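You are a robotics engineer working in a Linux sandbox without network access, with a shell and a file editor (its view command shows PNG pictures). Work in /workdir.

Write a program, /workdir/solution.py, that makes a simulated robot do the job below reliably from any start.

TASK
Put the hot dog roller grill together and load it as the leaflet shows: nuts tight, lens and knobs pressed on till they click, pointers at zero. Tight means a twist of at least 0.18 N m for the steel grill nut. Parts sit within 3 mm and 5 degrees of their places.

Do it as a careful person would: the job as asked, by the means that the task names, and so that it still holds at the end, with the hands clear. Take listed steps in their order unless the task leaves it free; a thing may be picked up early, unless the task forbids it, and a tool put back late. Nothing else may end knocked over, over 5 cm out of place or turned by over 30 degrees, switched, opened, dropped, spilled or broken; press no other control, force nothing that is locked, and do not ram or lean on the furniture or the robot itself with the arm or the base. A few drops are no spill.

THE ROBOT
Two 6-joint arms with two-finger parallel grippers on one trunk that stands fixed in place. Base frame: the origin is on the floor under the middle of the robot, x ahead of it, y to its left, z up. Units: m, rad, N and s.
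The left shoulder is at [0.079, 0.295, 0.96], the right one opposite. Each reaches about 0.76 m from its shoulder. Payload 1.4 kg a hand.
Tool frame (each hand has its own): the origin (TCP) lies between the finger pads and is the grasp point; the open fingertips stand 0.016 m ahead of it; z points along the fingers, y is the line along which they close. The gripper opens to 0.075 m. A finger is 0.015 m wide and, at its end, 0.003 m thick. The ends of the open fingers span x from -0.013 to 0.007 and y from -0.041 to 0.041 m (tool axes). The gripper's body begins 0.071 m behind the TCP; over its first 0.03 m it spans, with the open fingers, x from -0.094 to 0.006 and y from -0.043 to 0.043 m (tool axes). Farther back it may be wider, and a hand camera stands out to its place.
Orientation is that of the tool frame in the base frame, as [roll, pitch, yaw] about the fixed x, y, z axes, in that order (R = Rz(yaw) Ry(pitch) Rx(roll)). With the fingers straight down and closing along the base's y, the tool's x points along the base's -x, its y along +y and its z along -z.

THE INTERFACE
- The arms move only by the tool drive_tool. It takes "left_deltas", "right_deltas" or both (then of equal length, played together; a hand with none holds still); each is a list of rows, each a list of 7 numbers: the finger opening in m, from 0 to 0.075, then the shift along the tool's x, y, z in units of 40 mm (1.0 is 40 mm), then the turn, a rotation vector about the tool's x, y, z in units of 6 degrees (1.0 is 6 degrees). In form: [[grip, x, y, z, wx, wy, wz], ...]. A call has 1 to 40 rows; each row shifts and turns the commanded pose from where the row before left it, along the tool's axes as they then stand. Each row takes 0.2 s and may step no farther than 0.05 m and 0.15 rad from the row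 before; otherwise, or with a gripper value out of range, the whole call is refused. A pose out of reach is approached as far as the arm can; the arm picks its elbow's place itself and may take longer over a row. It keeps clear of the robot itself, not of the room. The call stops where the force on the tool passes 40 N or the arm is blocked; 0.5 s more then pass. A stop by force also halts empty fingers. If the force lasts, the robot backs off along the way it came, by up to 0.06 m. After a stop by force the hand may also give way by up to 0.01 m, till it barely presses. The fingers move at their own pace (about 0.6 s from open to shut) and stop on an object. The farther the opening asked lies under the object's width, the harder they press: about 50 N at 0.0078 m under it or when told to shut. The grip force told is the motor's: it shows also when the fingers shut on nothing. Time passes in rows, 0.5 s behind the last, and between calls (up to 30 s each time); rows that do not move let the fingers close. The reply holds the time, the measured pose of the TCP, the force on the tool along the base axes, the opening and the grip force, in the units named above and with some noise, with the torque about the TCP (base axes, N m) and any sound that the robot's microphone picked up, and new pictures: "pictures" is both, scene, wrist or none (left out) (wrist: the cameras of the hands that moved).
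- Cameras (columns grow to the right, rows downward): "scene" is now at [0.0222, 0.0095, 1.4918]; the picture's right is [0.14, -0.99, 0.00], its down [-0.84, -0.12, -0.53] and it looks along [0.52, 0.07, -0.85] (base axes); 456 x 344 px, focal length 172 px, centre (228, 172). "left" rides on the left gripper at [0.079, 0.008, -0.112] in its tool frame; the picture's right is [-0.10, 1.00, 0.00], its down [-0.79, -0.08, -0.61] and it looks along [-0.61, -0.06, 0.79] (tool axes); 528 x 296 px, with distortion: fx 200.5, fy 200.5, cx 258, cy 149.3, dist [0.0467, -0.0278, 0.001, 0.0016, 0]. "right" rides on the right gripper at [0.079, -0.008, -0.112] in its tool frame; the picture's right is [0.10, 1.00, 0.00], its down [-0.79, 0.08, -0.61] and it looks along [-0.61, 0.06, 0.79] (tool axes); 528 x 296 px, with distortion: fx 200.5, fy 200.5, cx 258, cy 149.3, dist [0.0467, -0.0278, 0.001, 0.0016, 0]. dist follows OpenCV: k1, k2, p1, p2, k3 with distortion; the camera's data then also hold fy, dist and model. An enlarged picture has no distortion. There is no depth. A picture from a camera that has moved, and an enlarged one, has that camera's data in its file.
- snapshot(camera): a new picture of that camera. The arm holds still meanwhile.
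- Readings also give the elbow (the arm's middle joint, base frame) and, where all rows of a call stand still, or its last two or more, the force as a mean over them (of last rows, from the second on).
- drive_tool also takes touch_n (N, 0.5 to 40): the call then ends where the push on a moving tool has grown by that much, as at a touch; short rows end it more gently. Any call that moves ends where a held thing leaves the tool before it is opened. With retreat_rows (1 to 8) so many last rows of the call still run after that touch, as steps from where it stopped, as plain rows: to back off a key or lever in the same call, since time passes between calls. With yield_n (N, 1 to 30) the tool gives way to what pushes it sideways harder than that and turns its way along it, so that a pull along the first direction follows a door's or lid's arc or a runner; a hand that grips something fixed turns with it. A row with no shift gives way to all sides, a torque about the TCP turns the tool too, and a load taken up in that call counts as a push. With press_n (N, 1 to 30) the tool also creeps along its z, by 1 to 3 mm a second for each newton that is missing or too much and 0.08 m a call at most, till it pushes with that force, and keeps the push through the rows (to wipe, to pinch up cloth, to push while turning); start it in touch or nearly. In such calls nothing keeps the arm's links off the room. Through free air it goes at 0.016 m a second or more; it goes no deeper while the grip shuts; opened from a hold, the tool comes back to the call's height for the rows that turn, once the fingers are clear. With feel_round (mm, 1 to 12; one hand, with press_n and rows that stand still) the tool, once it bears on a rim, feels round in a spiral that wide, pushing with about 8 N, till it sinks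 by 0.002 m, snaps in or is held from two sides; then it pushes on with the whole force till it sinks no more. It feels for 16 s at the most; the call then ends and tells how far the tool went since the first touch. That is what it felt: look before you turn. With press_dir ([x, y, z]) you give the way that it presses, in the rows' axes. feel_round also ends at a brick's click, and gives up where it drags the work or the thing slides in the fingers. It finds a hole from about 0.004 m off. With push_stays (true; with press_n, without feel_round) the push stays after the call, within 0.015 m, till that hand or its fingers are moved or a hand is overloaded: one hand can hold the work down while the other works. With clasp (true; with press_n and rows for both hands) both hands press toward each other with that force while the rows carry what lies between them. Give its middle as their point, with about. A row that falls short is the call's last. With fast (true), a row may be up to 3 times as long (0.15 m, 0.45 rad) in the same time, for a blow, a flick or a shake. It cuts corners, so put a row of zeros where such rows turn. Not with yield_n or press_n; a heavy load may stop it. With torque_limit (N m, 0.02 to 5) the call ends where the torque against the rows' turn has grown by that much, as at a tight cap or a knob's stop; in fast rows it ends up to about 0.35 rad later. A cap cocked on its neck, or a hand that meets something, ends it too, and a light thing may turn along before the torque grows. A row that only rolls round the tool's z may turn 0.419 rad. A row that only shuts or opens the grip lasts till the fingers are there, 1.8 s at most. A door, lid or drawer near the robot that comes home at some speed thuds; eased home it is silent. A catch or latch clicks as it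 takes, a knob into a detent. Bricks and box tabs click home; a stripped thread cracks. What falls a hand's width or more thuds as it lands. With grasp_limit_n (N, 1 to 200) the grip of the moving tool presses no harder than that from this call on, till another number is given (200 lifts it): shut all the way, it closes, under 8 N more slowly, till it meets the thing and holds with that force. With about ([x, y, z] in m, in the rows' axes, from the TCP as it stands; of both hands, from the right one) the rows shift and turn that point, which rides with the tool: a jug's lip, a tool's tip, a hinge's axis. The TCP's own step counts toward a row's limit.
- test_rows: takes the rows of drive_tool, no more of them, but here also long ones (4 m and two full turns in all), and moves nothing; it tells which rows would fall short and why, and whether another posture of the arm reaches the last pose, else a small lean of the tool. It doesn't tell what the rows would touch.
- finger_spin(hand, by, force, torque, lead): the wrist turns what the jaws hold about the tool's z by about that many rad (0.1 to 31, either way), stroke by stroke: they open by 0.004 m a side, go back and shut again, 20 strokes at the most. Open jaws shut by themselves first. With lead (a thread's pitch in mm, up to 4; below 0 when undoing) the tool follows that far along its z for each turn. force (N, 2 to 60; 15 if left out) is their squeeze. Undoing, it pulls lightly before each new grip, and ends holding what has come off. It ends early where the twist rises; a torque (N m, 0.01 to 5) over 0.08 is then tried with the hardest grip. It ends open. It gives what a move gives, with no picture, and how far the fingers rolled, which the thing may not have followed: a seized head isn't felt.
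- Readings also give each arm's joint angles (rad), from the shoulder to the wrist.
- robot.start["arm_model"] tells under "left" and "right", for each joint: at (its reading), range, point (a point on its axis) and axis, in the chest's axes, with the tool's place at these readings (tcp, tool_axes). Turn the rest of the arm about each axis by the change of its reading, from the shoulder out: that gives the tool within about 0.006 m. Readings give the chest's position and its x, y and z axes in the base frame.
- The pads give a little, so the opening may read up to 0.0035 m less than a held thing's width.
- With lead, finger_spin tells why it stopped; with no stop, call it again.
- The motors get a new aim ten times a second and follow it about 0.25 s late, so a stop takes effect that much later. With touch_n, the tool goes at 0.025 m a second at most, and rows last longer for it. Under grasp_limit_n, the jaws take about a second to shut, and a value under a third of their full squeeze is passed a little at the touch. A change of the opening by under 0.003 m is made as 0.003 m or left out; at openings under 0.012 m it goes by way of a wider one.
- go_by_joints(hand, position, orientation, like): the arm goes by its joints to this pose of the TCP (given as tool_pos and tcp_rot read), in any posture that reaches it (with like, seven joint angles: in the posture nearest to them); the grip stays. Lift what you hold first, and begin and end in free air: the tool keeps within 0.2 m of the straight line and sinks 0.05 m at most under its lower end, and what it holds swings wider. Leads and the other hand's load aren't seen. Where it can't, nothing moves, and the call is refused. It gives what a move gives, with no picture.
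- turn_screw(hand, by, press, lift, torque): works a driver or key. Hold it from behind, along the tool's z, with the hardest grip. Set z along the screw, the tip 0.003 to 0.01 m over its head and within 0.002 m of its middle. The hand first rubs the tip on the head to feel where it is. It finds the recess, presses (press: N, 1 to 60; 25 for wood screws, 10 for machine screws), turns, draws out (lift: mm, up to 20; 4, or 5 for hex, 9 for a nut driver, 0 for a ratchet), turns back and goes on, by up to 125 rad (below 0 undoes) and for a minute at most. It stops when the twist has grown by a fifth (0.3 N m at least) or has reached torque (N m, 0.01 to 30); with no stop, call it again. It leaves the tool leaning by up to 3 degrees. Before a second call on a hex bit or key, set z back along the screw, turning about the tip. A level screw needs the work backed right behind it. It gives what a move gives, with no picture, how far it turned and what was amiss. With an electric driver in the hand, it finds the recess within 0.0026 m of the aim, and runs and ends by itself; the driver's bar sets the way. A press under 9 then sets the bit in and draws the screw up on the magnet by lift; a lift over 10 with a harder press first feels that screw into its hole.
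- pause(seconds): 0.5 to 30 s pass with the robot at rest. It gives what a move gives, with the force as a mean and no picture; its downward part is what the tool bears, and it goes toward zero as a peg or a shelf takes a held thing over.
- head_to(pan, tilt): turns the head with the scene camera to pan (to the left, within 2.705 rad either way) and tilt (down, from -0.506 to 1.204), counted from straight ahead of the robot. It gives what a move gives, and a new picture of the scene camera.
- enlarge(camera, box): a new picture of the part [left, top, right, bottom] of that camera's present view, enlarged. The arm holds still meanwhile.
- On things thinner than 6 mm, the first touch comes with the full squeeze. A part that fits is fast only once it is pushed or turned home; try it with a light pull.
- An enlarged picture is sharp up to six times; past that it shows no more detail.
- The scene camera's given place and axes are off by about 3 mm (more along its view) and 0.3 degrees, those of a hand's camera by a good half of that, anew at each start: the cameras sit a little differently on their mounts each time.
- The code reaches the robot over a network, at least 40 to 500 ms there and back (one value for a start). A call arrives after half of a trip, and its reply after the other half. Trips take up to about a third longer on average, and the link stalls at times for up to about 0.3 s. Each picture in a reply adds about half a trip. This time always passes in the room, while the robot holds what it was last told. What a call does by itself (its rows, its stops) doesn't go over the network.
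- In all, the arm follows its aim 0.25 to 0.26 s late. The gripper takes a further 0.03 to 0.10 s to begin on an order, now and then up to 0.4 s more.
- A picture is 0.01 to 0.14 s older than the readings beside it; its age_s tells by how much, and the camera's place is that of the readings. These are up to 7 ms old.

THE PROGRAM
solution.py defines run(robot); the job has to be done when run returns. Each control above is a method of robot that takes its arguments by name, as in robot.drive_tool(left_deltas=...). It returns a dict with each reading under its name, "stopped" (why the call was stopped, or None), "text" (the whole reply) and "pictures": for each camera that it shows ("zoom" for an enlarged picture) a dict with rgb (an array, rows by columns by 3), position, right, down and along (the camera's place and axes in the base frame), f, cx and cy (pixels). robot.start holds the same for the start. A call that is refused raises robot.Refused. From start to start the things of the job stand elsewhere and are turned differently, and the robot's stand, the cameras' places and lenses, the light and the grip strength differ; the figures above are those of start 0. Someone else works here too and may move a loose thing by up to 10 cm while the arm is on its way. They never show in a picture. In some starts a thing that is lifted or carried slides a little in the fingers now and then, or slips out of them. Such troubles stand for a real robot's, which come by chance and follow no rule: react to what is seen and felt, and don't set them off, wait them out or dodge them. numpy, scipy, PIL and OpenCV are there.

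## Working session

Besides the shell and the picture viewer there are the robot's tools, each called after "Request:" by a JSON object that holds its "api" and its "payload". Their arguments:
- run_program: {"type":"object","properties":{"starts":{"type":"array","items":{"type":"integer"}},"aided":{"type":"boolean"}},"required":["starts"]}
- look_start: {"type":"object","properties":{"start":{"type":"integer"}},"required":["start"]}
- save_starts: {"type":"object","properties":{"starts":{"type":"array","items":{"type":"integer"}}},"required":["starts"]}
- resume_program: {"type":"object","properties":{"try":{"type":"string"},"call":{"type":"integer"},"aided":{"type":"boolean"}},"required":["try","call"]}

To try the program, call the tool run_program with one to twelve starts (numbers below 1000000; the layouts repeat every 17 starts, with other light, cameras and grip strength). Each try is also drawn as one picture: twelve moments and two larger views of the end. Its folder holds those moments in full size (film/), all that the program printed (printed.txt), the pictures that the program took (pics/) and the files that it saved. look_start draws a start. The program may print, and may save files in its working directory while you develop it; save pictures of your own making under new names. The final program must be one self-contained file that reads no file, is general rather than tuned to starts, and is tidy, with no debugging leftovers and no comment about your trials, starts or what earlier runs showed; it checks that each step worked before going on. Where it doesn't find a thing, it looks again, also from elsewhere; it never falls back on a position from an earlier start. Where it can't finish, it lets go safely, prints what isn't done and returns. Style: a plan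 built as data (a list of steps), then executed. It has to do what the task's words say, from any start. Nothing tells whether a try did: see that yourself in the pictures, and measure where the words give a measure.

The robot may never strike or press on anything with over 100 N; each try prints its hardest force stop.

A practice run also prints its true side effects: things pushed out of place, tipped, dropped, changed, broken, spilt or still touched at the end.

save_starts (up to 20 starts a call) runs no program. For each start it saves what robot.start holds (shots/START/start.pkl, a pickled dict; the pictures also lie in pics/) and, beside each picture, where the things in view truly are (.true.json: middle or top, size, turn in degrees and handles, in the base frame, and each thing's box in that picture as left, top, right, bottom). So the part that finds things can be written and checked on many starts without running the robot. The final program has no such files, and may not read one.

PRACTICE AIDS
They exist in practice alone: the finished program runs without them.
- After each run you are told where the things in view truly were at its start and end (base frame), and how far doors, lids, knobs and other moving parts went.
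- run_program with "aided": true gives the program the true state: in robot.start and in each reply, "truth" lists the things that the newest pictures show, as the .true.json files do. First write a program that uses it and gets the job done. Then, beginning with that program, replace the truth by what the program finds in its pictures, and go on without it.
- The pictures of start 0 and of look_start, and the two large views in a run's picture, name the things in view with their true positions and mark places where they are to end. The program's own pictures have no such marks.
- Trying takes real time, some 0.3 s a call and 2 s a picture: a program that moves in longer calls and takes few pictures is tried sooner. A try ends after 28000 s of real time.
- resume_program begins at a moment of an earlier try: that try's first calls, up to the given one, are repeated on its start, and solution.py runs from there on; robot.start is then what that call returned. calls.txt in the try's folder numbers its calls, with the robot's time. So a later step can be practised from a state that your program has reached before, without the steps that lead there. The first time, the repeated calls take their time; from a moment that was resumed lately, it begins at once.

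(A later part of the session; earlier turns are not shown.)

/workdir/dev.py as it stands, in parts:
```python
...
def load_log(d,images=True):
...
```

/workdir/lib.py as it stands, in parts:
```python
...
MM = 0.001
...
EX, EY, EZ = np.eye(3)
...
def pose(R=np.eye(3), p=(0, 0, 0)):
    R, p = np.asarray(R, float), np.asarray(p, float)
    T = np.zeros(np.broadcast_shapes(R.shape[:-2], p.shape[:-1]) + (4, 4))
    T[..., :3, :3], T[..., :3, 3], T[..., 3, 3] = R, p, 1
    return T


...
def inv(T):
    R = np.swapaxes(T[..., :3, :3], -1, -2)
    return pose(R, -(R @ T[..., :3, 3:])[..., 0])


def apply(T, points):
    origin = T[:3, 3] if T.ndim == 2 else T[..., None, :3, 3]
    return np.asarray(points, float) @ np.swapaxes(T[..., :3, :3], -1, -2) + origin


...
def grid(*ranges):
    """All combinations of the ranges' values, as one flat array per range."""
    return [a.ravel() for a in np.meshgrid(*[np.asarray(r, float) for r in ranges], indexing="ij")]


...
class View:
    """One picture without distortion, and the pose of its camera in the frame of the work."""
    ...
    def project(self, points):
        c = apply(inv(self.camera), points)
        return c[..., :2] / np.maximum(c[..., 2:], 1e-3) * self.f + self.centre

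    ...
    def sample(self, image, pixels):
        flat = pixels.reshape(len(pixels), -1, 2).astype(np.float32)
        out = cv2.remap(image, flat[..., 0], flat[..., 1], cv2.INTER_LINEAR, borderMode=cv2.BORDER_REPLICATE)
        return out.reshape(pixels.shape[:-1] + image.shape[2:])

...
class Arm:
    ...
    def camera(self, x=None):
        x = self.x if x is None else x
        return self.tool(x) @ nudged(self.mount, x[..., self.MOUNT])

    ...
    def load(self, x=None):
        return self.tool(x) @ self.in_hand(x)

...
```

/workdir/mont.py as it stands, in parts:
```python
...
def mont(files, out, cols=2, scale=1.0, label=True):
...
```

```bash
cd /workdir && cat src/f_arm.py src/g_head.py exp/rec.py exp/e9.py dev.py mont.py mklib.sh
```

```text
# ---------------------------------------------------------------- an arm, and what is known of its true pose

class Trouble(Exception):
    """A step went wrong in a way that another try may mend."""


class Arm:
    """Moves one arm. A Kalman filter keeps the errors of its readings, of its camera's seat and of its grasp."""

    JOINTS, PLAY, BASE, MOUNT, GRIP = (slice(i, i + 6) for i in range(0, 30, 6))
    PLAY_SPREAD = np.array([0.1, 0.12, 0.15, 0.2, 0.2, 0.2]) * DEG
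    BACKLASH = 0.12 * DEG

    def __init__(self, robot, side):
        self.robot, self.side = robot, side
        self.x, self.P = np.zeros(30), np.zeros((30, 30))
        self.P[self.JOINTS, self.JOINTS] = np.diag(np.array([0.8, 1.2, 1.5, 2.5, 2.5, 2.5]) * DEG) ** 2
        self.P[self.PLAY, self.PLAY] = np.diag(self.PLAY_SPREAD) ** 2
        self.P[self.BASE, self.BASE] = spread(5, 0.6)
        self.P[self.MOUNT, self.MOUNT] = spread(2.2, 0.25)
        self.reading = self.aim = self.read(robot.start)
        self.q, self.lash, self.lead = inverse(side, self.reading)[0], 0.0, np.zeros(6)
        self.note(robot.start)
        self.wide = View(robot.start["pictures"][side])
        self.mount = inv(self.reading) @ self.wide.camera
        self.opening, self.held, self.grip, self.calibrated = 0.075, None, np.eye(4), False

    # -- what it knows

    def read(self, reply):
        return pose(Rotation.from_euler("xyz", reply[self.side + "_tcp_rot"]).as_matrix(),
                    reply[self.side + "_tool_pos"])

    def note(self, reply):
        """Take in the readings of a reply."""
        self.reply, self.reading = reply, self.read(reply)
        self.width = reply[self.side + "_gripper_width"]
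        self.force, self.moment = (np.array(reply[self.side + key]) for key in ("_contact_force", "_moment"))
        q = inverse(self.side, self.reading)[0]
        self.lash = np.clip(self.lash - (q[0] - self.q[0]), -self.BACKLASH, self.BACKLASH)
        kept = np.exp(-0.015 - norm(q - self.q) / (60 * DEG))
        scale = np.ones(30)
        scale[self.PLAY] = kept
        self.q, self.x, self.P = q, self.x * scale, self.P * np.outer(scale, scale)
        self.P[self.PLAY, self.PLAY] += np.diag(self.PLAY_SPREAD) ** 2 * (1 - kept ** 2)

    def base(self, x):
        return nudged(at(*shoulder(self.side)), x[..., self.BASE]) @ at(*-shoulder(self.side))

    def tool(self, x=None):
        x = self.x if x is None else x
        q = self.q + x[..., self.JOINTS] + x[..., self.PLAY] + self.lash * np.eye(6)[0]
        return self.base(x) @ forward(self.side, q)

    def camera(self, x=None):
        x = self.x if x is None else x
        return self.tool(x) @ nudged(self.mount, x[..., self.MOUNT])

    def in_hand(self, x=None):
        return nudged(self.grip, (self.x if x is None else x)[..., self.GRIP])

    def load(self, x=None):
        return self.tool(x) @ self.in_hand(x)

    def set_grip(self, grip, covariance):
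        self.grip, self.x[self.GRIP], self.P[self.GRIP], self.P[:, self.GRIP] = grip, 0, 0, 0
        self.P[self.GRIP, self.GRIP] = covariance

    def solve(self, T):
        """The readings of the joints at which the tool truly lies at T, and the room left in the arm's range."""
        q, _ = inverse(self.side, inv(self.base(self.x)) @ T)
        q = q - self.x[self.JOINTS] - self.x[self.PLAY]
        stretch = (UPPER_ARM + FOREARM) * (1 - np.cos((q[..., 2] - ELBOW_ZERO).clip(0) / 2))
        room = np.minimum(stretch, 0.1 * np.minimum(q - JOINT_MIN, JOINT_MAX - q).min(axis=-1))
        return q, np.minimum(room, _)

    # -- what it sees

    def view(self, points, most=4.0):
        self.wide.camera = self.camera()
        reply = self.robot.enlarge(camera=self.side, box=zoom_box(self.wide, points, most))
        return View(reply["pictures"]["zoom"], self.camera())

    def screens(self, margin=2 * MM):
        held = [(self.held.kind.shape, self.load(), margin)] if self.held else []
        return [(hand_shape(self.width), self.tool(), margin), *held]

    def observe(self, shape, place, views, slack, screens=(), least=0.4, riding=True, **search):
        """Fit a shape whose pose is place(state) to views, and learn from where it lies. Returns the fit or None."""
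        start, camera = self.x.copy(), self.camera()

        def seen(x):
            x = x + np.r_[np.zeros((1, 30)), 1e-6 * np.eye(30)]
            T = np.broadcast_to(camera @ inv(self.camera(x)) @ place(x) if riding else place(x), (31, 4, 4))
            H = offset(T[0], T[1:]).T / 1e-6
            return T[0], H, H @ self.P @ H.T + slack

        prior, H, S = seen(start)
        fit = locate(shape, prior, S, views, screens, **search)
        if fit.share < least or fit.count < 12:
            return None
        for _ in range(3):
            T, H, S = seen(self.x)
            gain = self.P @ H.T @ np.linalg.inv(S)
            self.x = start + gain @ (offset(T, fit.T) + H @ (self.x - start))
        self.P = self.P - gain @ (S - np.linalg.inv(np.linalg.inv(fit.covariance) + 1e-3 * np.linalg.inv(S))) @ gain.T
        if riding:
            fit.T = self.camera() @ inv(camera) @ fit.T
            for view in views:
                view.camera = self.camera()
        return fit

    # -- how it moves

    def drive(self, aims, **options):
        """Send the aim through the given poses, one row each. Raises Trouble where the robot stops the call."""
        steps = inv(np.array([self.aim, *aims[:-1]])) @ aims
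        rows = np.c_[np.full(len(aims), self.opening), offset(np.eye(4), steps) / np.repeat((0.04, 6 * DEG), 3)]
        self.aim = aims[-1]
        for i in range(0, len(rows), 40):
            self.note(self.robot.drive_tool(**{self.side + "_deltas": rows[i:i + 40].tolist()}, **options))
            if self.reply["stopped"]:
                self.aim, self.lead = self.reading, np.zeros(6)
                raise Trouble(self.reply["stopped"])

    def swing(self, path, pace=0.025):
        """Go through the given joint angles, starting and ending gently."""
        path = np.array([inverse(self.side, self.aim)[0], *path])
        fine = np.concatenate([np.linspace(a, b, 30) for a, b in zip(path, path[1:])])
        poses = forward(self.side, fine)
        steps = offset(poses[:-1], poses[1:])
        run = np.r_[0, np.cumsum(np.maximum(norm(steps[:, :3]) / pace, norm(steps[:, 3:]) / (4 * pace)) + 1e-9)]
        speeds = np.arange(int(run[-1]) + 5) + 1.0
        speeds = np.minimum(3, np.minimum(speeds, speeds[::-1]))
        marks = np.cumsum(speeds) / speeds.sum() * run[-1]
        self.lead = np.zeros(6)
        self.drive(forward(self.side, np.array([np.interp(marks, run, joint) for joint in fine.T]).T))

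    def aim_for(self, T, push=(0, 0, 0), twist=(0, 0, 0)):
        """The aim that brings the tool to T and there presses with push and twist, as the joints are soft."""
        q = self.solve(T)[0]
        ahead = q[0] - self.q[0] - self.lash
        q[0] += self.BACKLASH * np.sign(ahead) if abs(ahead) > 0.03 * DEG else -self.lash
        give = jacobian(self.side, q).T @ np.r_[push, twist] / JOINT_STIFFNESS
        q = inverse(self.side, nudged(forward(self.side, q), self.lead))[0] + give
        return forward(self.side, np.clip(q, JOINT_MIN + (0, 0, 0.3, 0, 0, 0), JOINT_MAX))

    def move(self, T, pace=0.012, push=(0, 0, 0), twist=(0, 0, 0), **options):
        """Take the tool straight to T."""
        way = offset(self.aim, self.aim_for(T, push, twist))
        count = int(max(norm(way[:3]) / pace, norm(way[3:]) / (5 * pace))) + 1
        self.drive(nudged(self.aim, np.outer(np.arange(1, count + 1) / count, way)), **options)

    def settle(self, T, sideways=1.0, upward=1.5, turned=0.6, tries=6):
        """Take the tool to T and correct it until it rests there within so many mm and degrees."""
        for _ in range(tries):
            self.move(T)
            miss = offset(self.tool(), T)
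            if norm(miss[:2]) < sideways * MM and abs(miss[2]) < upward * MM and norm(miss[3:]) < turned * DEG:
                return True
            self.lead += 0.7 * miss.clip(-0.008, 0.008)
        return False

    def jaws(self, opening, **options):
        self.opening = float(np.clip(opening, 0, 0.075))
        self.drive(self.aim[None], **options)


# ---------------------------------------------------------------- the head camera

TABLE_Z = 0.74
GRILL = grill_shape()


class Head:
    """The scene camera. Its pictures define the frame of the work, levelled by the grill."""

    def __init__(self, robot):
        self.robot, self.fix = robot, np.eye(4)
        self.wide = View(robot.start["pictures"]["scene"])

    def take(self, picture):
        return View(picture, camera_pose(picture) @ self.fix)

    def snapshot(self):
        self.wide = self.take(self.robot.snapshot(camera="scene")["pictures"]["scene"])
        return self.wide

    def face(self, point):
        d = point - self.wide.camera[:3, 3]
        reply = self.robot.head_to(pan=float(np.arctan2(d[1], d[0])),
                                   tilt=float(min(np.arctan2(-d[2], norm(d[:2])), 1.2)))
        self.wide = self.take(reply["pictures"]["scene"])

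    def view(self, points):
        if self.wide.holds(self.wide.project(points), 0).mean() < 0.7:
            self.face(points.mean(axis=0))
        return self.take(self.robot.enlarge(camera="scene", box=zoom_box(self.wide, points, 6))["pictures"]["zoom"])

    def tiles(self, grill):
        """Enlarged pictures of the table all around the grill."""
        square = np.c_[tuple(grid((-0.16, 0, 0.16), (-0.17, 0, 0.17), [0]))]
        return [self.view(apply(grill, square + (x, y, 0))) for y in (-0.45, -0.15, 0.15, 0.45) for x in (-0.12, 0.16)]

    def find_grill(self):
        """The pose of the grill: the red patch that its edges fit best. None if there is none."""
        wide = self.snapshot()
        red, green, blue = np.moveaxis(wide.rgb.astype(float) + 1, -1, 0)
        mask = cv2.morphologyEx((red > 2.3 * green).astype(np.uint8), cv2.MORPH_CLOSE, np.ones((5, 5)))
        _, _, stats, centres = cv2.connectedComponentsWithStats(mask)
        for i in 1 + np.argsort(-stats[1:, cv2.CC_STAT_AREA])[:3]:
            middle = wide.at_height(centres[i], TABLE_Z + 0.04)
            view = self.view(around(middle, 0.2))
            x, y = grid(*[np.arange(-0.07, 0.071, 0.005)] * 2)
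            best = []
            for yaw in np.arctan2(middle[1], middle[0]) + np.arange(-90, 91, 3) * DEG:
                poses = at(middle[0] + x, middle[1] + y, TABLE_Z) @ turn(EZ, yaw)
                score = rate_poses(GRILL, poses, [view], reach=3, spacing=25)
                best.append((score.max(), poses[score.argmax()]))
            fits = [locate(GRILL, T, spread((5, 5, 4), (0.3, 0.3, 2)), [view])
                    for _, T in sorted(best, key=lambda b: -b[0])[:3]]
            fit = max(fits, key=lambda f: f.share)
            if fit.share > 0.45:
                view = self.view(apply(fit.T, np.concatenate(GRILL.corners)))
                T = refine(GRILL, fit.T, [view], level(fit.T, TABLE_Z), spread((5, 5, 4), (0.3, 0.3, 2))).T
                change = level(T, TABLE_Z) @ inv(T)
                self.fix = self.fix @ inv(view.camera) @ change @ view.camera
                self.wide.camera = change @ self.wide.camera
                return level(T, TABLE_Z)
        return None


import pickle, time
np.set_printoptions(precision=4,suppress=True,linewidth=200)
U=np.array([1e3]*3+[57.3]*3)
class Rec:
    def __init__(s,robot):
        s.r=robot; s.start=robot.start; s.Refused=robot.Refused; s.f=open('log.pkl','wb'); s.n=0; s.dump('start',{},robot.start)
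    def dump(s,name,k,r):
        d={a:b for a,b in r.items() if a!='pictures'}
        d['pictures']={c:{a:b for a,b in p.items() if a!='rgb'} for c,p in r.get('pictures',{}).items()}
        pickle.dump((s.n,name,k,d),s.f); s.f.flush()
    def __getattr__(s,name):
        def call(**k):
            r=getattr(s.r,name)(**k); s.n+=1; s.dump(name,k,r); return r
        return call
def run(robot):
    robot=Rec(robot); arms={h:Arm(robot,h) for h in SIDES}; head=Head(robot)
    for a in arms.values(): a.swing([PARKED],0.035)
    G=head.find_grill(); print(G[:3,3],heading(G)/DEG,offset(np.eye(4),head.fix)*U)
    views=head.tiles(G)
    pickle.dump((G,[v.camera for v in views]),open('survey.pkl','wb'))
import sys, glob, json, pickle, os, numpy as np, cv2
from mont import mont
np.set_printoptions(precision=4,suppress=True,linewidth=200)
def load_pic(path):
    p=json.load(open(path.replace('.png','.json'))); p['rgb']=cv2.imread(path)[:,:,::-1].copy(); p['file']=path; return p
def rundir(n): return n if isinstance(n,str) and '/' in n else sorted(glob.glob(f'/workdir/runs/{int(n):03d}_*'))[0]
def load_log(d,images=True):
    d=rundir(d); out=[]
    with open(d+'/log.pkl','rb') as f:
        while True:
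            try: out.append(pickle.load(f))
            except (EOFError,pickle.UnpicklingError): break
    files={}
    for f in sorted(glob.glob(d+'/pics/*.png'),key=lambda f:int(os.path.basename(f).split('_')[0])): files.setdefault(f.split('_')[-1][:-4],[]).append(f)
    for n,name,k,r in out:
        for c,p in r.get('pictures',{}).items():
            if files.get(c):
                p['file']=files[c].pop(0)
                if images: p['rgb']=cv2.imread(p['file'])[:,:,::-1].copy()
    return out
def ray(p,u,v):
    return np.array(p['position']), np.array(p['right'])*(u-p['cx'])/p['f']+np.array(p['down'])*(v-p['cy'])/p['f']+np.array(p['along'])
def hit(p,u,v,ax,val):
    o,d=ray(p,u,v); return o+d*(val-o[ax])/d[ax]
def draw(view,items,screens=(),scale=2,spacing=3.0):
    im=cv2.resize(view.rgb[:,:,::-1],None,fx=scale,fy=scale,interpolation=cv2.INTER_CUBIC)
    from lib import apply
    for k,(shape,T) in enumerate(items):
        P=view.visible(shape,T,screens,spacing)[0]
        for u,v in (view.project(apply(T,P))+0.5)*scale-0.5: cv2.circle(im,(int(round(u*4)),int(round(v*4))),3,[(0,255,0),(255,255,0),(255,0,255),(255,80,0)][k%4],-1,cv2.LINE_AA,2)
    return im
def shape_fit(make,P0,free,data,iters=6,reach=(4,3,2.5,2,2,2),prior=2.0,fixed_pose=False,verbose=True,pcov=None):
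    """data: list of dict(views,T,screens). joint refinement of parameters and poses"""
    import lib
    from lib import apply,inv,pixel_rates,nudged,refine,spread
    P=dict(P0)
    for it in range(iters):
        S=make(P); Sd=[make({**P,k:P[k]+1e-3}) for k in free]; H=np.eye(len(free))/prior**2; g=-np.array([P[k]-P0[k] for k in free])/prior**2; sh=[]
        r=reach[min(it,len(reach)-1)]
        for d in data:
            cov=d.get('cov',spread(20,10)); fit=refine(S,d['T'],d['views'],d.get('prior',d['T']),cov,d['screens'],(r+1,r,r)); T=d['T']=fit.T; d['share']=fit.share; sh.append(fit.share)
            Js=[];es=[];ws=[]
            for v in d['views']:
                pts,st,keep=v.visible(S,T,d['screens'],4.0)
                if not len(pts): continue
                eye=apply(inv(T),v.camera[:3,3]); W=apply(T,pts); px,n,_=v.normals(W,st@T[:3,:3].T); e,c=v.nearest_edges(px,n,r)
                Jp=pixel_rates(v,W,px,n,T[:3,3]); cols=[]; n0=len(S.edges(eye)[0])
                for s in Sd:
                    q=s.edges(eye)[0]
                    cols.append(((q[keep]-pts)@T[:3,:3].T*Jp[:,:3]).sum(1)/1e-3 if len(q)==n0 else np.zeros(len(keep)))
                Js.append(np.c_[np.array(cols).T,Jp]); es.append(e); ws.append(c/(1+(e/(.4*r))**2)**2)
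            if not Js: continue
            J=np.concatenate(Js); e=np.concatenate(es); w=np.concatenate(ws); A=J.T@(J*w[:,None]); b=J.T@(w*e); m=len(free)
            Ci=np.linalg.inv(A[m:,m:]+np.linalg.inv(cov)); b2=b[m:]-np.linalg.inv(cov)@lib.offset(d.get('prior',T),T)
            H+=A[:m,:m]-A[:m,m:]@Ci@A[m:,:m]; g+=b[:m]-A[:m,m:]@Ci@b2
        dx=np.linalg.solve(H,g)*1.3
        for k,x in zip(free,dx): P[k]+=x
        if verbose and it in(0,iters-1): print(it,'share',np.mean(sh).round(3),'max step',np.abs(dx).max().round(2))
    sd=np.sqrt(np.diag(np.linalg.inv(H)))
    if verbose: print(' '.join(f'{k}={P[k]:.2f}'+(f'({s:.2f})' if s>0.15 else '') for k,s in zip(free,sd)))
    return P
def stations(L,hand):
    """group hand pictures by arm pose"""
    sys.path.insert(0,'/workdir/src'); import kin0, lib
    out=[]
    for n,name,k,r in L:
        if hand+'_tool_pos' in r and (hand+'_deltas' in k or n==0):
            out.append(dict(tool=kin0.read_pose(r,hand),q=kin0.read_q(r,hand),open=r[hand+'_gripper_width'],views=[],reply=r))
        for c,p in r['pictures'].items():
            if c==hand or (c=='zoom' and k['camera']==hand):
                v=lib.View(p); v.file=p['file']; v.wide=c!='zoom'; out[-1]['views'].append(v)
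    return [s for s in out if s['views']]
def plot(series,title='',size=(520,200)):
    w,h=size; im=np.full((h,w,3),255,np.uint8); lo=min(np.min(s) for s in series); hi=max(np.max(s) for s in series)+1e-9; n=max(len(s) for s in series)
    Y=lambda v:int(h-8-(v-lo)/(hi-lo)*(h-24)); step=10**np.floor(np.log10((hi-lo)/2)); step*=2 if (hi-lo)/step>10 else 1
    for g in np.arange(np.ceil(lo/step),hi/step)*step: cv2.line(im,(28,Y(g)),(w,Y(g)),(220,220,220)); cv2.putText(im,f'{g:.3g}',(0,Y(g)+3),0,.33,(0,0,0))
    for s,c in zip(series,[(0,0,0),(255,0,0),(0,0,255),(0,160,0),(200,0,200),(0,160,200)]):
        cv2.polylines(im,[np.array([(30+int(i*(w-34)/(n-1)),Y(v)) for i,v in enumerate(s)])],False,c,1,cv2.LINE_AA)
    cv2.putText(im,title,(40,11),0,.4,(0,0,0)); return im
import sys, cv2, numpy as np
def mont(files, out, cols=2, scale=1.0, label=True):
    ims=[]
    for f in files:
        im = cv2.imread(f) if isinstance(f,str) else f
        if scale!=1: im=cv2.resize(im,None,fx=scale,fy=scale,interpolation=cv2.INTER_CUBIC if scale>1 else cv2.INTER_AREA)
        if label and isinstance(f,str): cv2.putText(im,'/'.join(f.split('/')[-3:]).replace('/pics','').replace('.png',''),(3,12),0,0.4,(0,255,0),1)
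        ims.append(im)
    h=max(i.shape[0] for i in ims); w=max(i.shape[1] for i in ims)
    rows=(len(ims)+cols-1)//cols
    M=np.zeros((rows*h,cols*w,3),np.uint8)
    for k,i in enumerate(ims):
        r,c=divmod(k,cols); M[r*h:r*h+i.shape[0],c*w:c*w+i.shape[1]]=i
    cv2.imwrite(out,M)
if __name__=='__main__':
    mont(sys.argv[4:], sys.argv[1], int(sys.argv[2]), float(sys.argv[3]))
cat src/[a-y]_*.py > lib.py
```

View /workdir/start0/pics/000_scene.png

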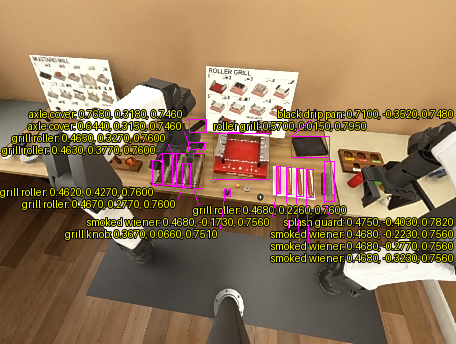

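```bash
cd /workdir && ls runs runs/012_start0 runs/012_start0/pics && cat start0/pics/*.true.json 2>/dev/null | head -c 2500; python3 -c "
from dev import *
L=load_log('runs/012_start0',False)
for t in L[0][3]['truth']: print(t)
"
```

```text
runs:
001_start0
003_start0
004_start0
005_start5
006_start10
007_start0
007_start14
007_start7
008_start16
008_start4
008_start9
009_start0
009_start11
009_start6
010_start0
010_start6
011_start0
012_start0
012_start1
012_start10
012_start12
012_start13
012_start15
012_start2
012_start3
012_start5
012_start6
012_start7

runs/012_start0:
calls.txt
film
film.png
log.pkl
pics
printed.txt
solution.py
survey.pkl

runs/012_start0/pics:
000_left.json
000_left.png
000_right.json
000_right.png
000_scene.json
000_scene.png
004_scene.json
004_scene.png
005_zoom.json
005_zoom.png
006_zoom.json
006_zoom.png
007_zoom.json
007_zoom.png
008_zoom.json
008_zoom.png
009_zoom.json
009_zoom.png
010_zoom.json
010_zoom.png
012_zoom.json
012_zoom.png
013_zoom.json
013_zoom.png
014_zoom.json
014_zoom.png
015_zoom.json
015_zoom.png
{'name': 'roller grill', 'centre': [0.57, 0.015, 0.795], 'size': [0.264, 0.215, 0.111], 'yaw': -90.0, 'tilt': 0, 'foot_top_z': [0.74, 0.851]}
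{'name': 'black drip pan', 'centre': [0.71, -0.352, 0.748], 'size': [0.172, 0.13, 0.016], 'yaw': -79.0, 'tilt': 0, 'foot_top_z': [0.74, 0.756]}
{'name': 'grill roller', 'centre': [0.462, 0.427, 0.76], 'size': [0.206, 0.022, 0.022], 'yaw': 2.0, 'tilt': 11, 'foot_top_z': [0.747, 0.773]}
{'name': 'grill roller', 'centre': [0.463, 0.377, 0.76], 'size': [0.206, 0.022, 0.022], 'yaw': 2.0, 'tilt': 11, 'foot_top_z': [0.747, 0.773]}
{'name': 'grill roller', 'centre': [0.465, 0.327, 0.76], 'size': [0.206, 0.022, 0.022], 'yaw': 2.0, 'tilt': 11, 'foot_top_z': [0.747, 0.773]}
{'name': 'grill roller', 'centre': [0.467, 0.277, 0.76], 'size': [0.206, 0.022, 0.022], 'yaw': 2.0, 'tilt': 11, 'foot_top_z': [0.747, 0.773]}
{'name': 'grill roller', 'centre': [0.468, 0.226, 0.76], 'size': [0.206, 0.022, 0.022], 'yaw': 2.0, 'tilt': 11, 'foot_top_z': [0.747, 0.773]}
{'name': 'axle cover', 'centre': [0.644, 0.315, 0.746], 'size': [0.04, 0.152, 0.012], 'yaw': -6.0, 'tilt': 0, 'foot_top_z': [0.74, 0.752]}
{'name': 'axle cover', 'centre': [0.768, 0.318, 0.746], 'size': [0.04, 0.152, 0.012], 'yaw': 57.0, 'tilt': 0, 'foot_top_z': [0.74, 0.752]}
{'name': 'splash guard', 'centre': [0.475, -0.403, 0.782], 'size': [0.18, 0.006, 0.076], 'yaw': -7.0, 'tilt': 3, 'foot_top_z': [0.744, 0.82]}
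{'name': 'smoked wiener', 'centre': [0.468, -0.173, 0.756], 'size': [0.15, 0.02, 0.02], 'yaw': 0.0, 'tilt': 9, 'foot_top_z': [0.744, 0.767]}
{'name': 'smoked wiener', 'centre': [0.468, -0.223, 0.756], 'size': [0.15, 0.02, 0.02], 'yaw': 0.0, 'tilt': 9, 'foot_top_z': [0.744, 0.767]}
{'name': 'smoked wiener', 'centre': [0.468, -0.277, 0.756], 'size': [0.15, 0.02, 0.02], 'yaw': 0.0, 'tilt': 9, 'foot_top_z': [0.744, 0.767]}
{'name': 'smoked wiener', 'centre': [0.468, -0.323, 0.756], 'size': [0.15, 0.02, 0.02], 'yaw': 0.0, 'tilt': 9, 'foot_top_z': [0.744, 0.767]}
{'name': 'steel grill nut', 'centre': [0.425, 0.138, 0.749], 'size': [0.03, 0.03, 0.018], 'yaw': -26.0, 'tilt': 0, 'foot_top_z': [0.74, 0.758]}
{'name': 'grill knob', 'centre': [0.367, 0.066, 0.751], 'size': [0.03, 0.03, 0.022], 'yaw': -109.0, 'tilt': 0, 'foot_top_z': [0.74, 0.762]}
```

```bash
cd /workdir && python3 mont.py v/t0.png 4 0.85 $(ls runs/012_start0/pics/*zoom.png | tail -8)
```

```text
(no output)
```

View /workdir/v/t0.png

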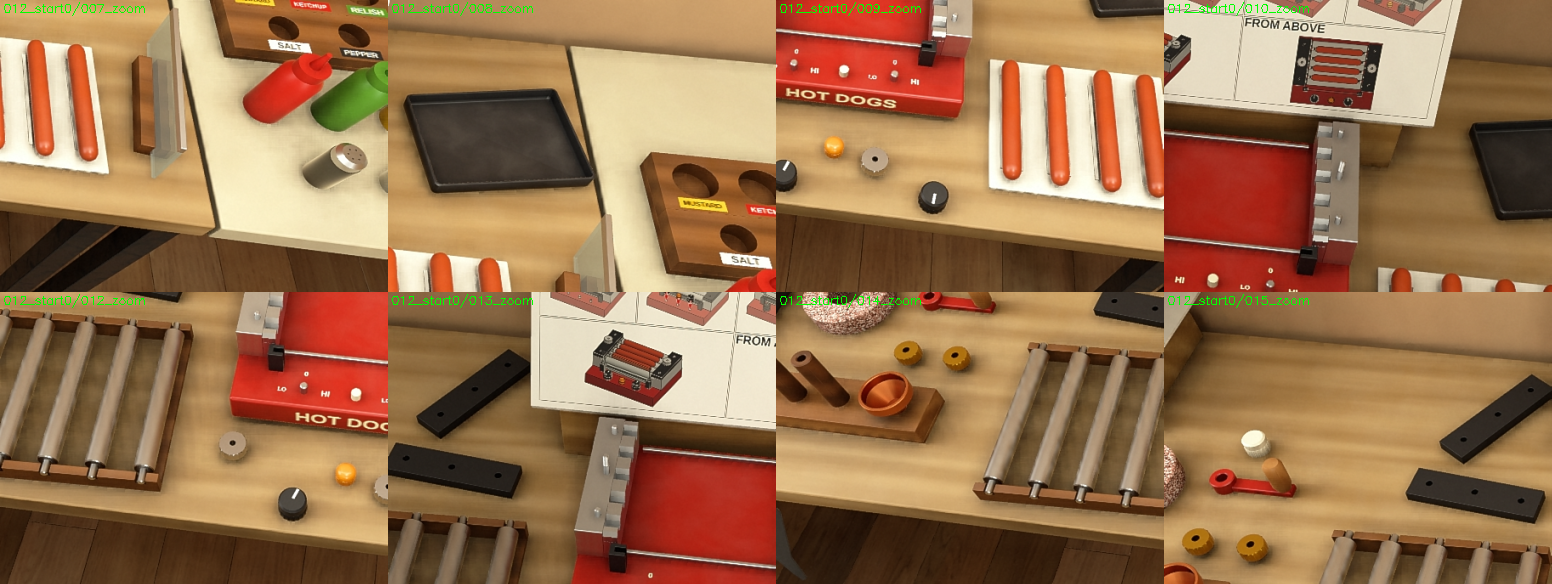

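```bash
cd /workdir && cat > survey_dev.py <<'E'
from dev import *
import lib
from lib import *
def load_survey(s,run='012'):
    d=f'/workdir/runs/{run}_start{s}'
    L=load_log(d); G,cams=pickle.load(open(d+'/survey.pkl','rb'))
    z=[r['pictures']['zoom'] for n,name,k,r in L if name=='enlarge'][-8:]
    return G,[View(p,c) for p,c in zip(z,cams)],L[0][3]['truth']
def mosaic(G,views,z=0.0,step=0.0015):
    xs=np.arange(0.36,-0.32,-step); ys=np.arange(0.66,-0.66,-step)
    X,Y=np.meshgrid(xs,ys,indexing='ij'); P=apply(G,np.c_[X.ravel(),Y.ravel(),np.full(X.size,z)]).reshape(X.shape+(3,))
    out=np.zeros(X.shape+(3,),np.uint8); best=np.zeros(X.shape)
    for v in views:
        px=v.project(P); m=np.minimum(px,v.size-1-px).min(-1); c=v.sample(v.rgb,px); k=m>best; out[k]=c[k]; best[k]=m[k]
    return out[:,:,::-1].copy()
STARTS=[0,1,2,3,5,6,7,10,12,13,15]
if __name__=='__main__':
    ims=[]
    for s in STARTS:
        G,V,truth=load_survey(s); im=mosaic(G,V,0.012,0.002); cv2.putText(im,str(s),(5,20),0,.7,(0,255,0),2); ims.append(im)
    mont(ims,'v/mos.png',3,0.95)
E
python3 survey_dev.py
```

```text
(no output)
```

View /workdir/v/mos.png

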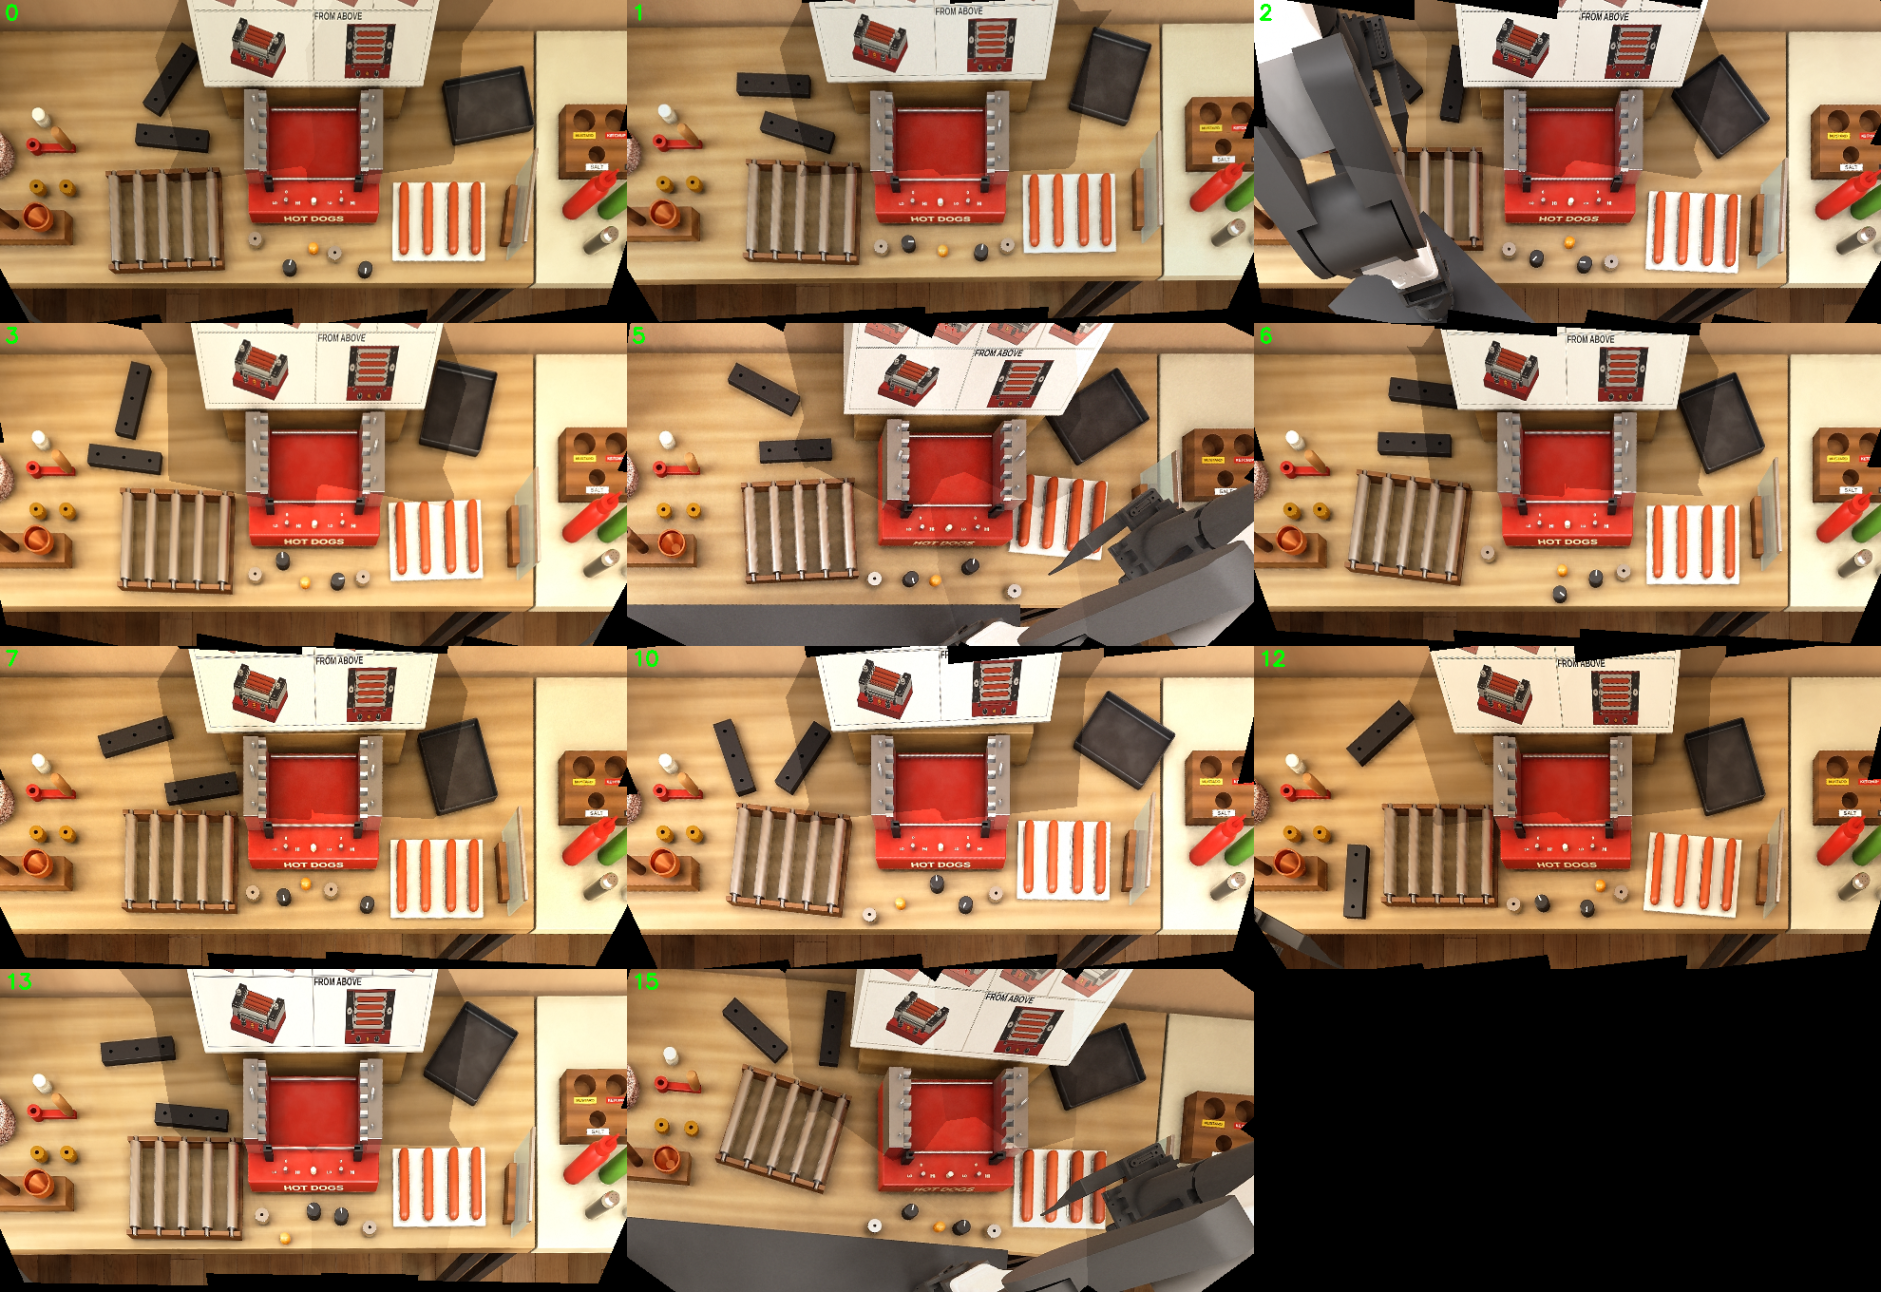

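```bash
cd /workdir && cat >> src/d_vision.py <<'E'
def stitch(views, frame, x, y):
    """One picture, from straight above at 1 mm a pixel, of the ranges x and y of a frame, out of views with one eye."""
    eye = apply(inv(frame), views[0].camera[:3, 3])
    rows, columns = np.arange(x[1], x[0], -MM), np.arange(y[1], y[0], -MM)
    points = apply(frame, np.c_[tuple(grid(rows, columns, [0]))]).reshape(len(rows), -1, 3)
    total, weight = np.zeros(points.shape, np.float32), np.full(points.shape[:2] + (1,), 1e-6, np.float32)
    for view in views:
        pixels = view.project(points)
        inside = np.minimum(pixels, view.size - 1 - pixels).min(axis=2, keepdims=True).clip(0, 60) ** 2
        total += inside * view.sample(view.rgb, pixels)
        weight += inside
    picture = dict(rgb=(total / weight).astype(np.uint8), f=eye[2] / MM,
                   cx=(y[1] - eye[1]) / MM + 0.5, cy=(x[1] - eye[0]) / MM + 0.5)
    return View(picture, frame @ pose(np.array([-EY, -EX, -EZ]).T, eye))


E
sh mklib.sh; cat > t1.py <<'E'
from survey_dev import *
import time
C={}
for s in STARTS:
    G,V,truth=load_survey(s); t0=time.time(); W=stitch(V,G,(-0.3,0.36),(-0.6,0.6)); t1=time.time()-t0
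    if s==0: cv2.imwrite('v/pano.png',W.rgb[:,:,::-1]); print(t1)
    g=[t for t in truth if t['name']=='roller grill'][0]; d=G[:3,3]-np.r_[g['centre'][:2],0.74]
    med=np.median(W.rgb.reshape(-1,3),0); C.setdefault('median',[]).append(med)
    sm=cv2.blur(W.rgb,(5,5))
    for t in truth:
        p=np.array(t['centre'])+d; p[2]=t['foot_top_z'][1]-0.004
        if 'pan' in t['name']: p[2]=0.742
        if 'nut' in t['name'] or 'knob' in t['name'] or 'cover' in t['name']: p[0]-=0.009
        C.setdefault(t['name'],[]).append(W.sample(sm,W.project(p[None]))[0].astype(float))
for k,v in C.items():
    v=np.array(v); print(k,len(v),'R',np.percentile(v[:,0],[5,20,50,80,95]).round(),'G/R',np.percentile(v[:,1]/v[:,0],[5,20,50,80,95]).round(2),'B/R',np.percentile(v[:,2]/v[:,0],[5,20,50,80,95]).round(2))
E
python3 t1.py
```

```text
0.5556385517120361
median 11 R [156. 164. 178. 200. 204.] G/R [0.68 0.69 0.72 0.72 0.73] B/R [0.43 0.45 0.49 0.5  0.53]
roller grill 11 R [173. 174. 192. 204. 209.] G/R [0.25 0.26 0.27 0.29 0.29] B/R [0.17 0.18 0.21 0.23 0.23]
black drip pan 11 R [52. 57. 66. 69. 76.] G/R [0.79 0.81 0.83 0.86 0.87] B/R [0.65 0.68 0.73 0.77 0.8 ]
grill roller 55 R [173. 186. 198. 221. 226.] G/R [0.79 0.83 0.84 0.86 0.87] B/R [0.6  0.66 0.7  0.72 0.73]
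axle cover 22 R [37. 46. 62. 70. 76.] G/R [0.8  0.81 0.85 0.87 0.89] B/R [0.65 0.71 0.75 0.79 0.82]
splash guard 11 R [128. 199. 218. 236. 239.] G/R [0.85 0.87 0.88 0.89 0.91] B/R [0.71 0.72 0.77 0.78 0.82]
smoked wiener 44 R [194. 230. 248. 254. 255.] G/R [0.4  0.42 0.44 0.48 0.53] B/R [0.17 0.19 0.22 0.26 0.31]
steel grill nut 11 R [190. 200. 228. 241. 248.] G/R [0.84 0.86 0.88 0.92 0.97] B/R [0.67 0.71 0.77 0.85 0.94]
grill knob 11 R [ 75.  79.  90.  93. 146.] G/R [0.87 0.9  0.92 0.93 0.97] B/R [0.76 0.84 0.88 0.88 0.94]
```

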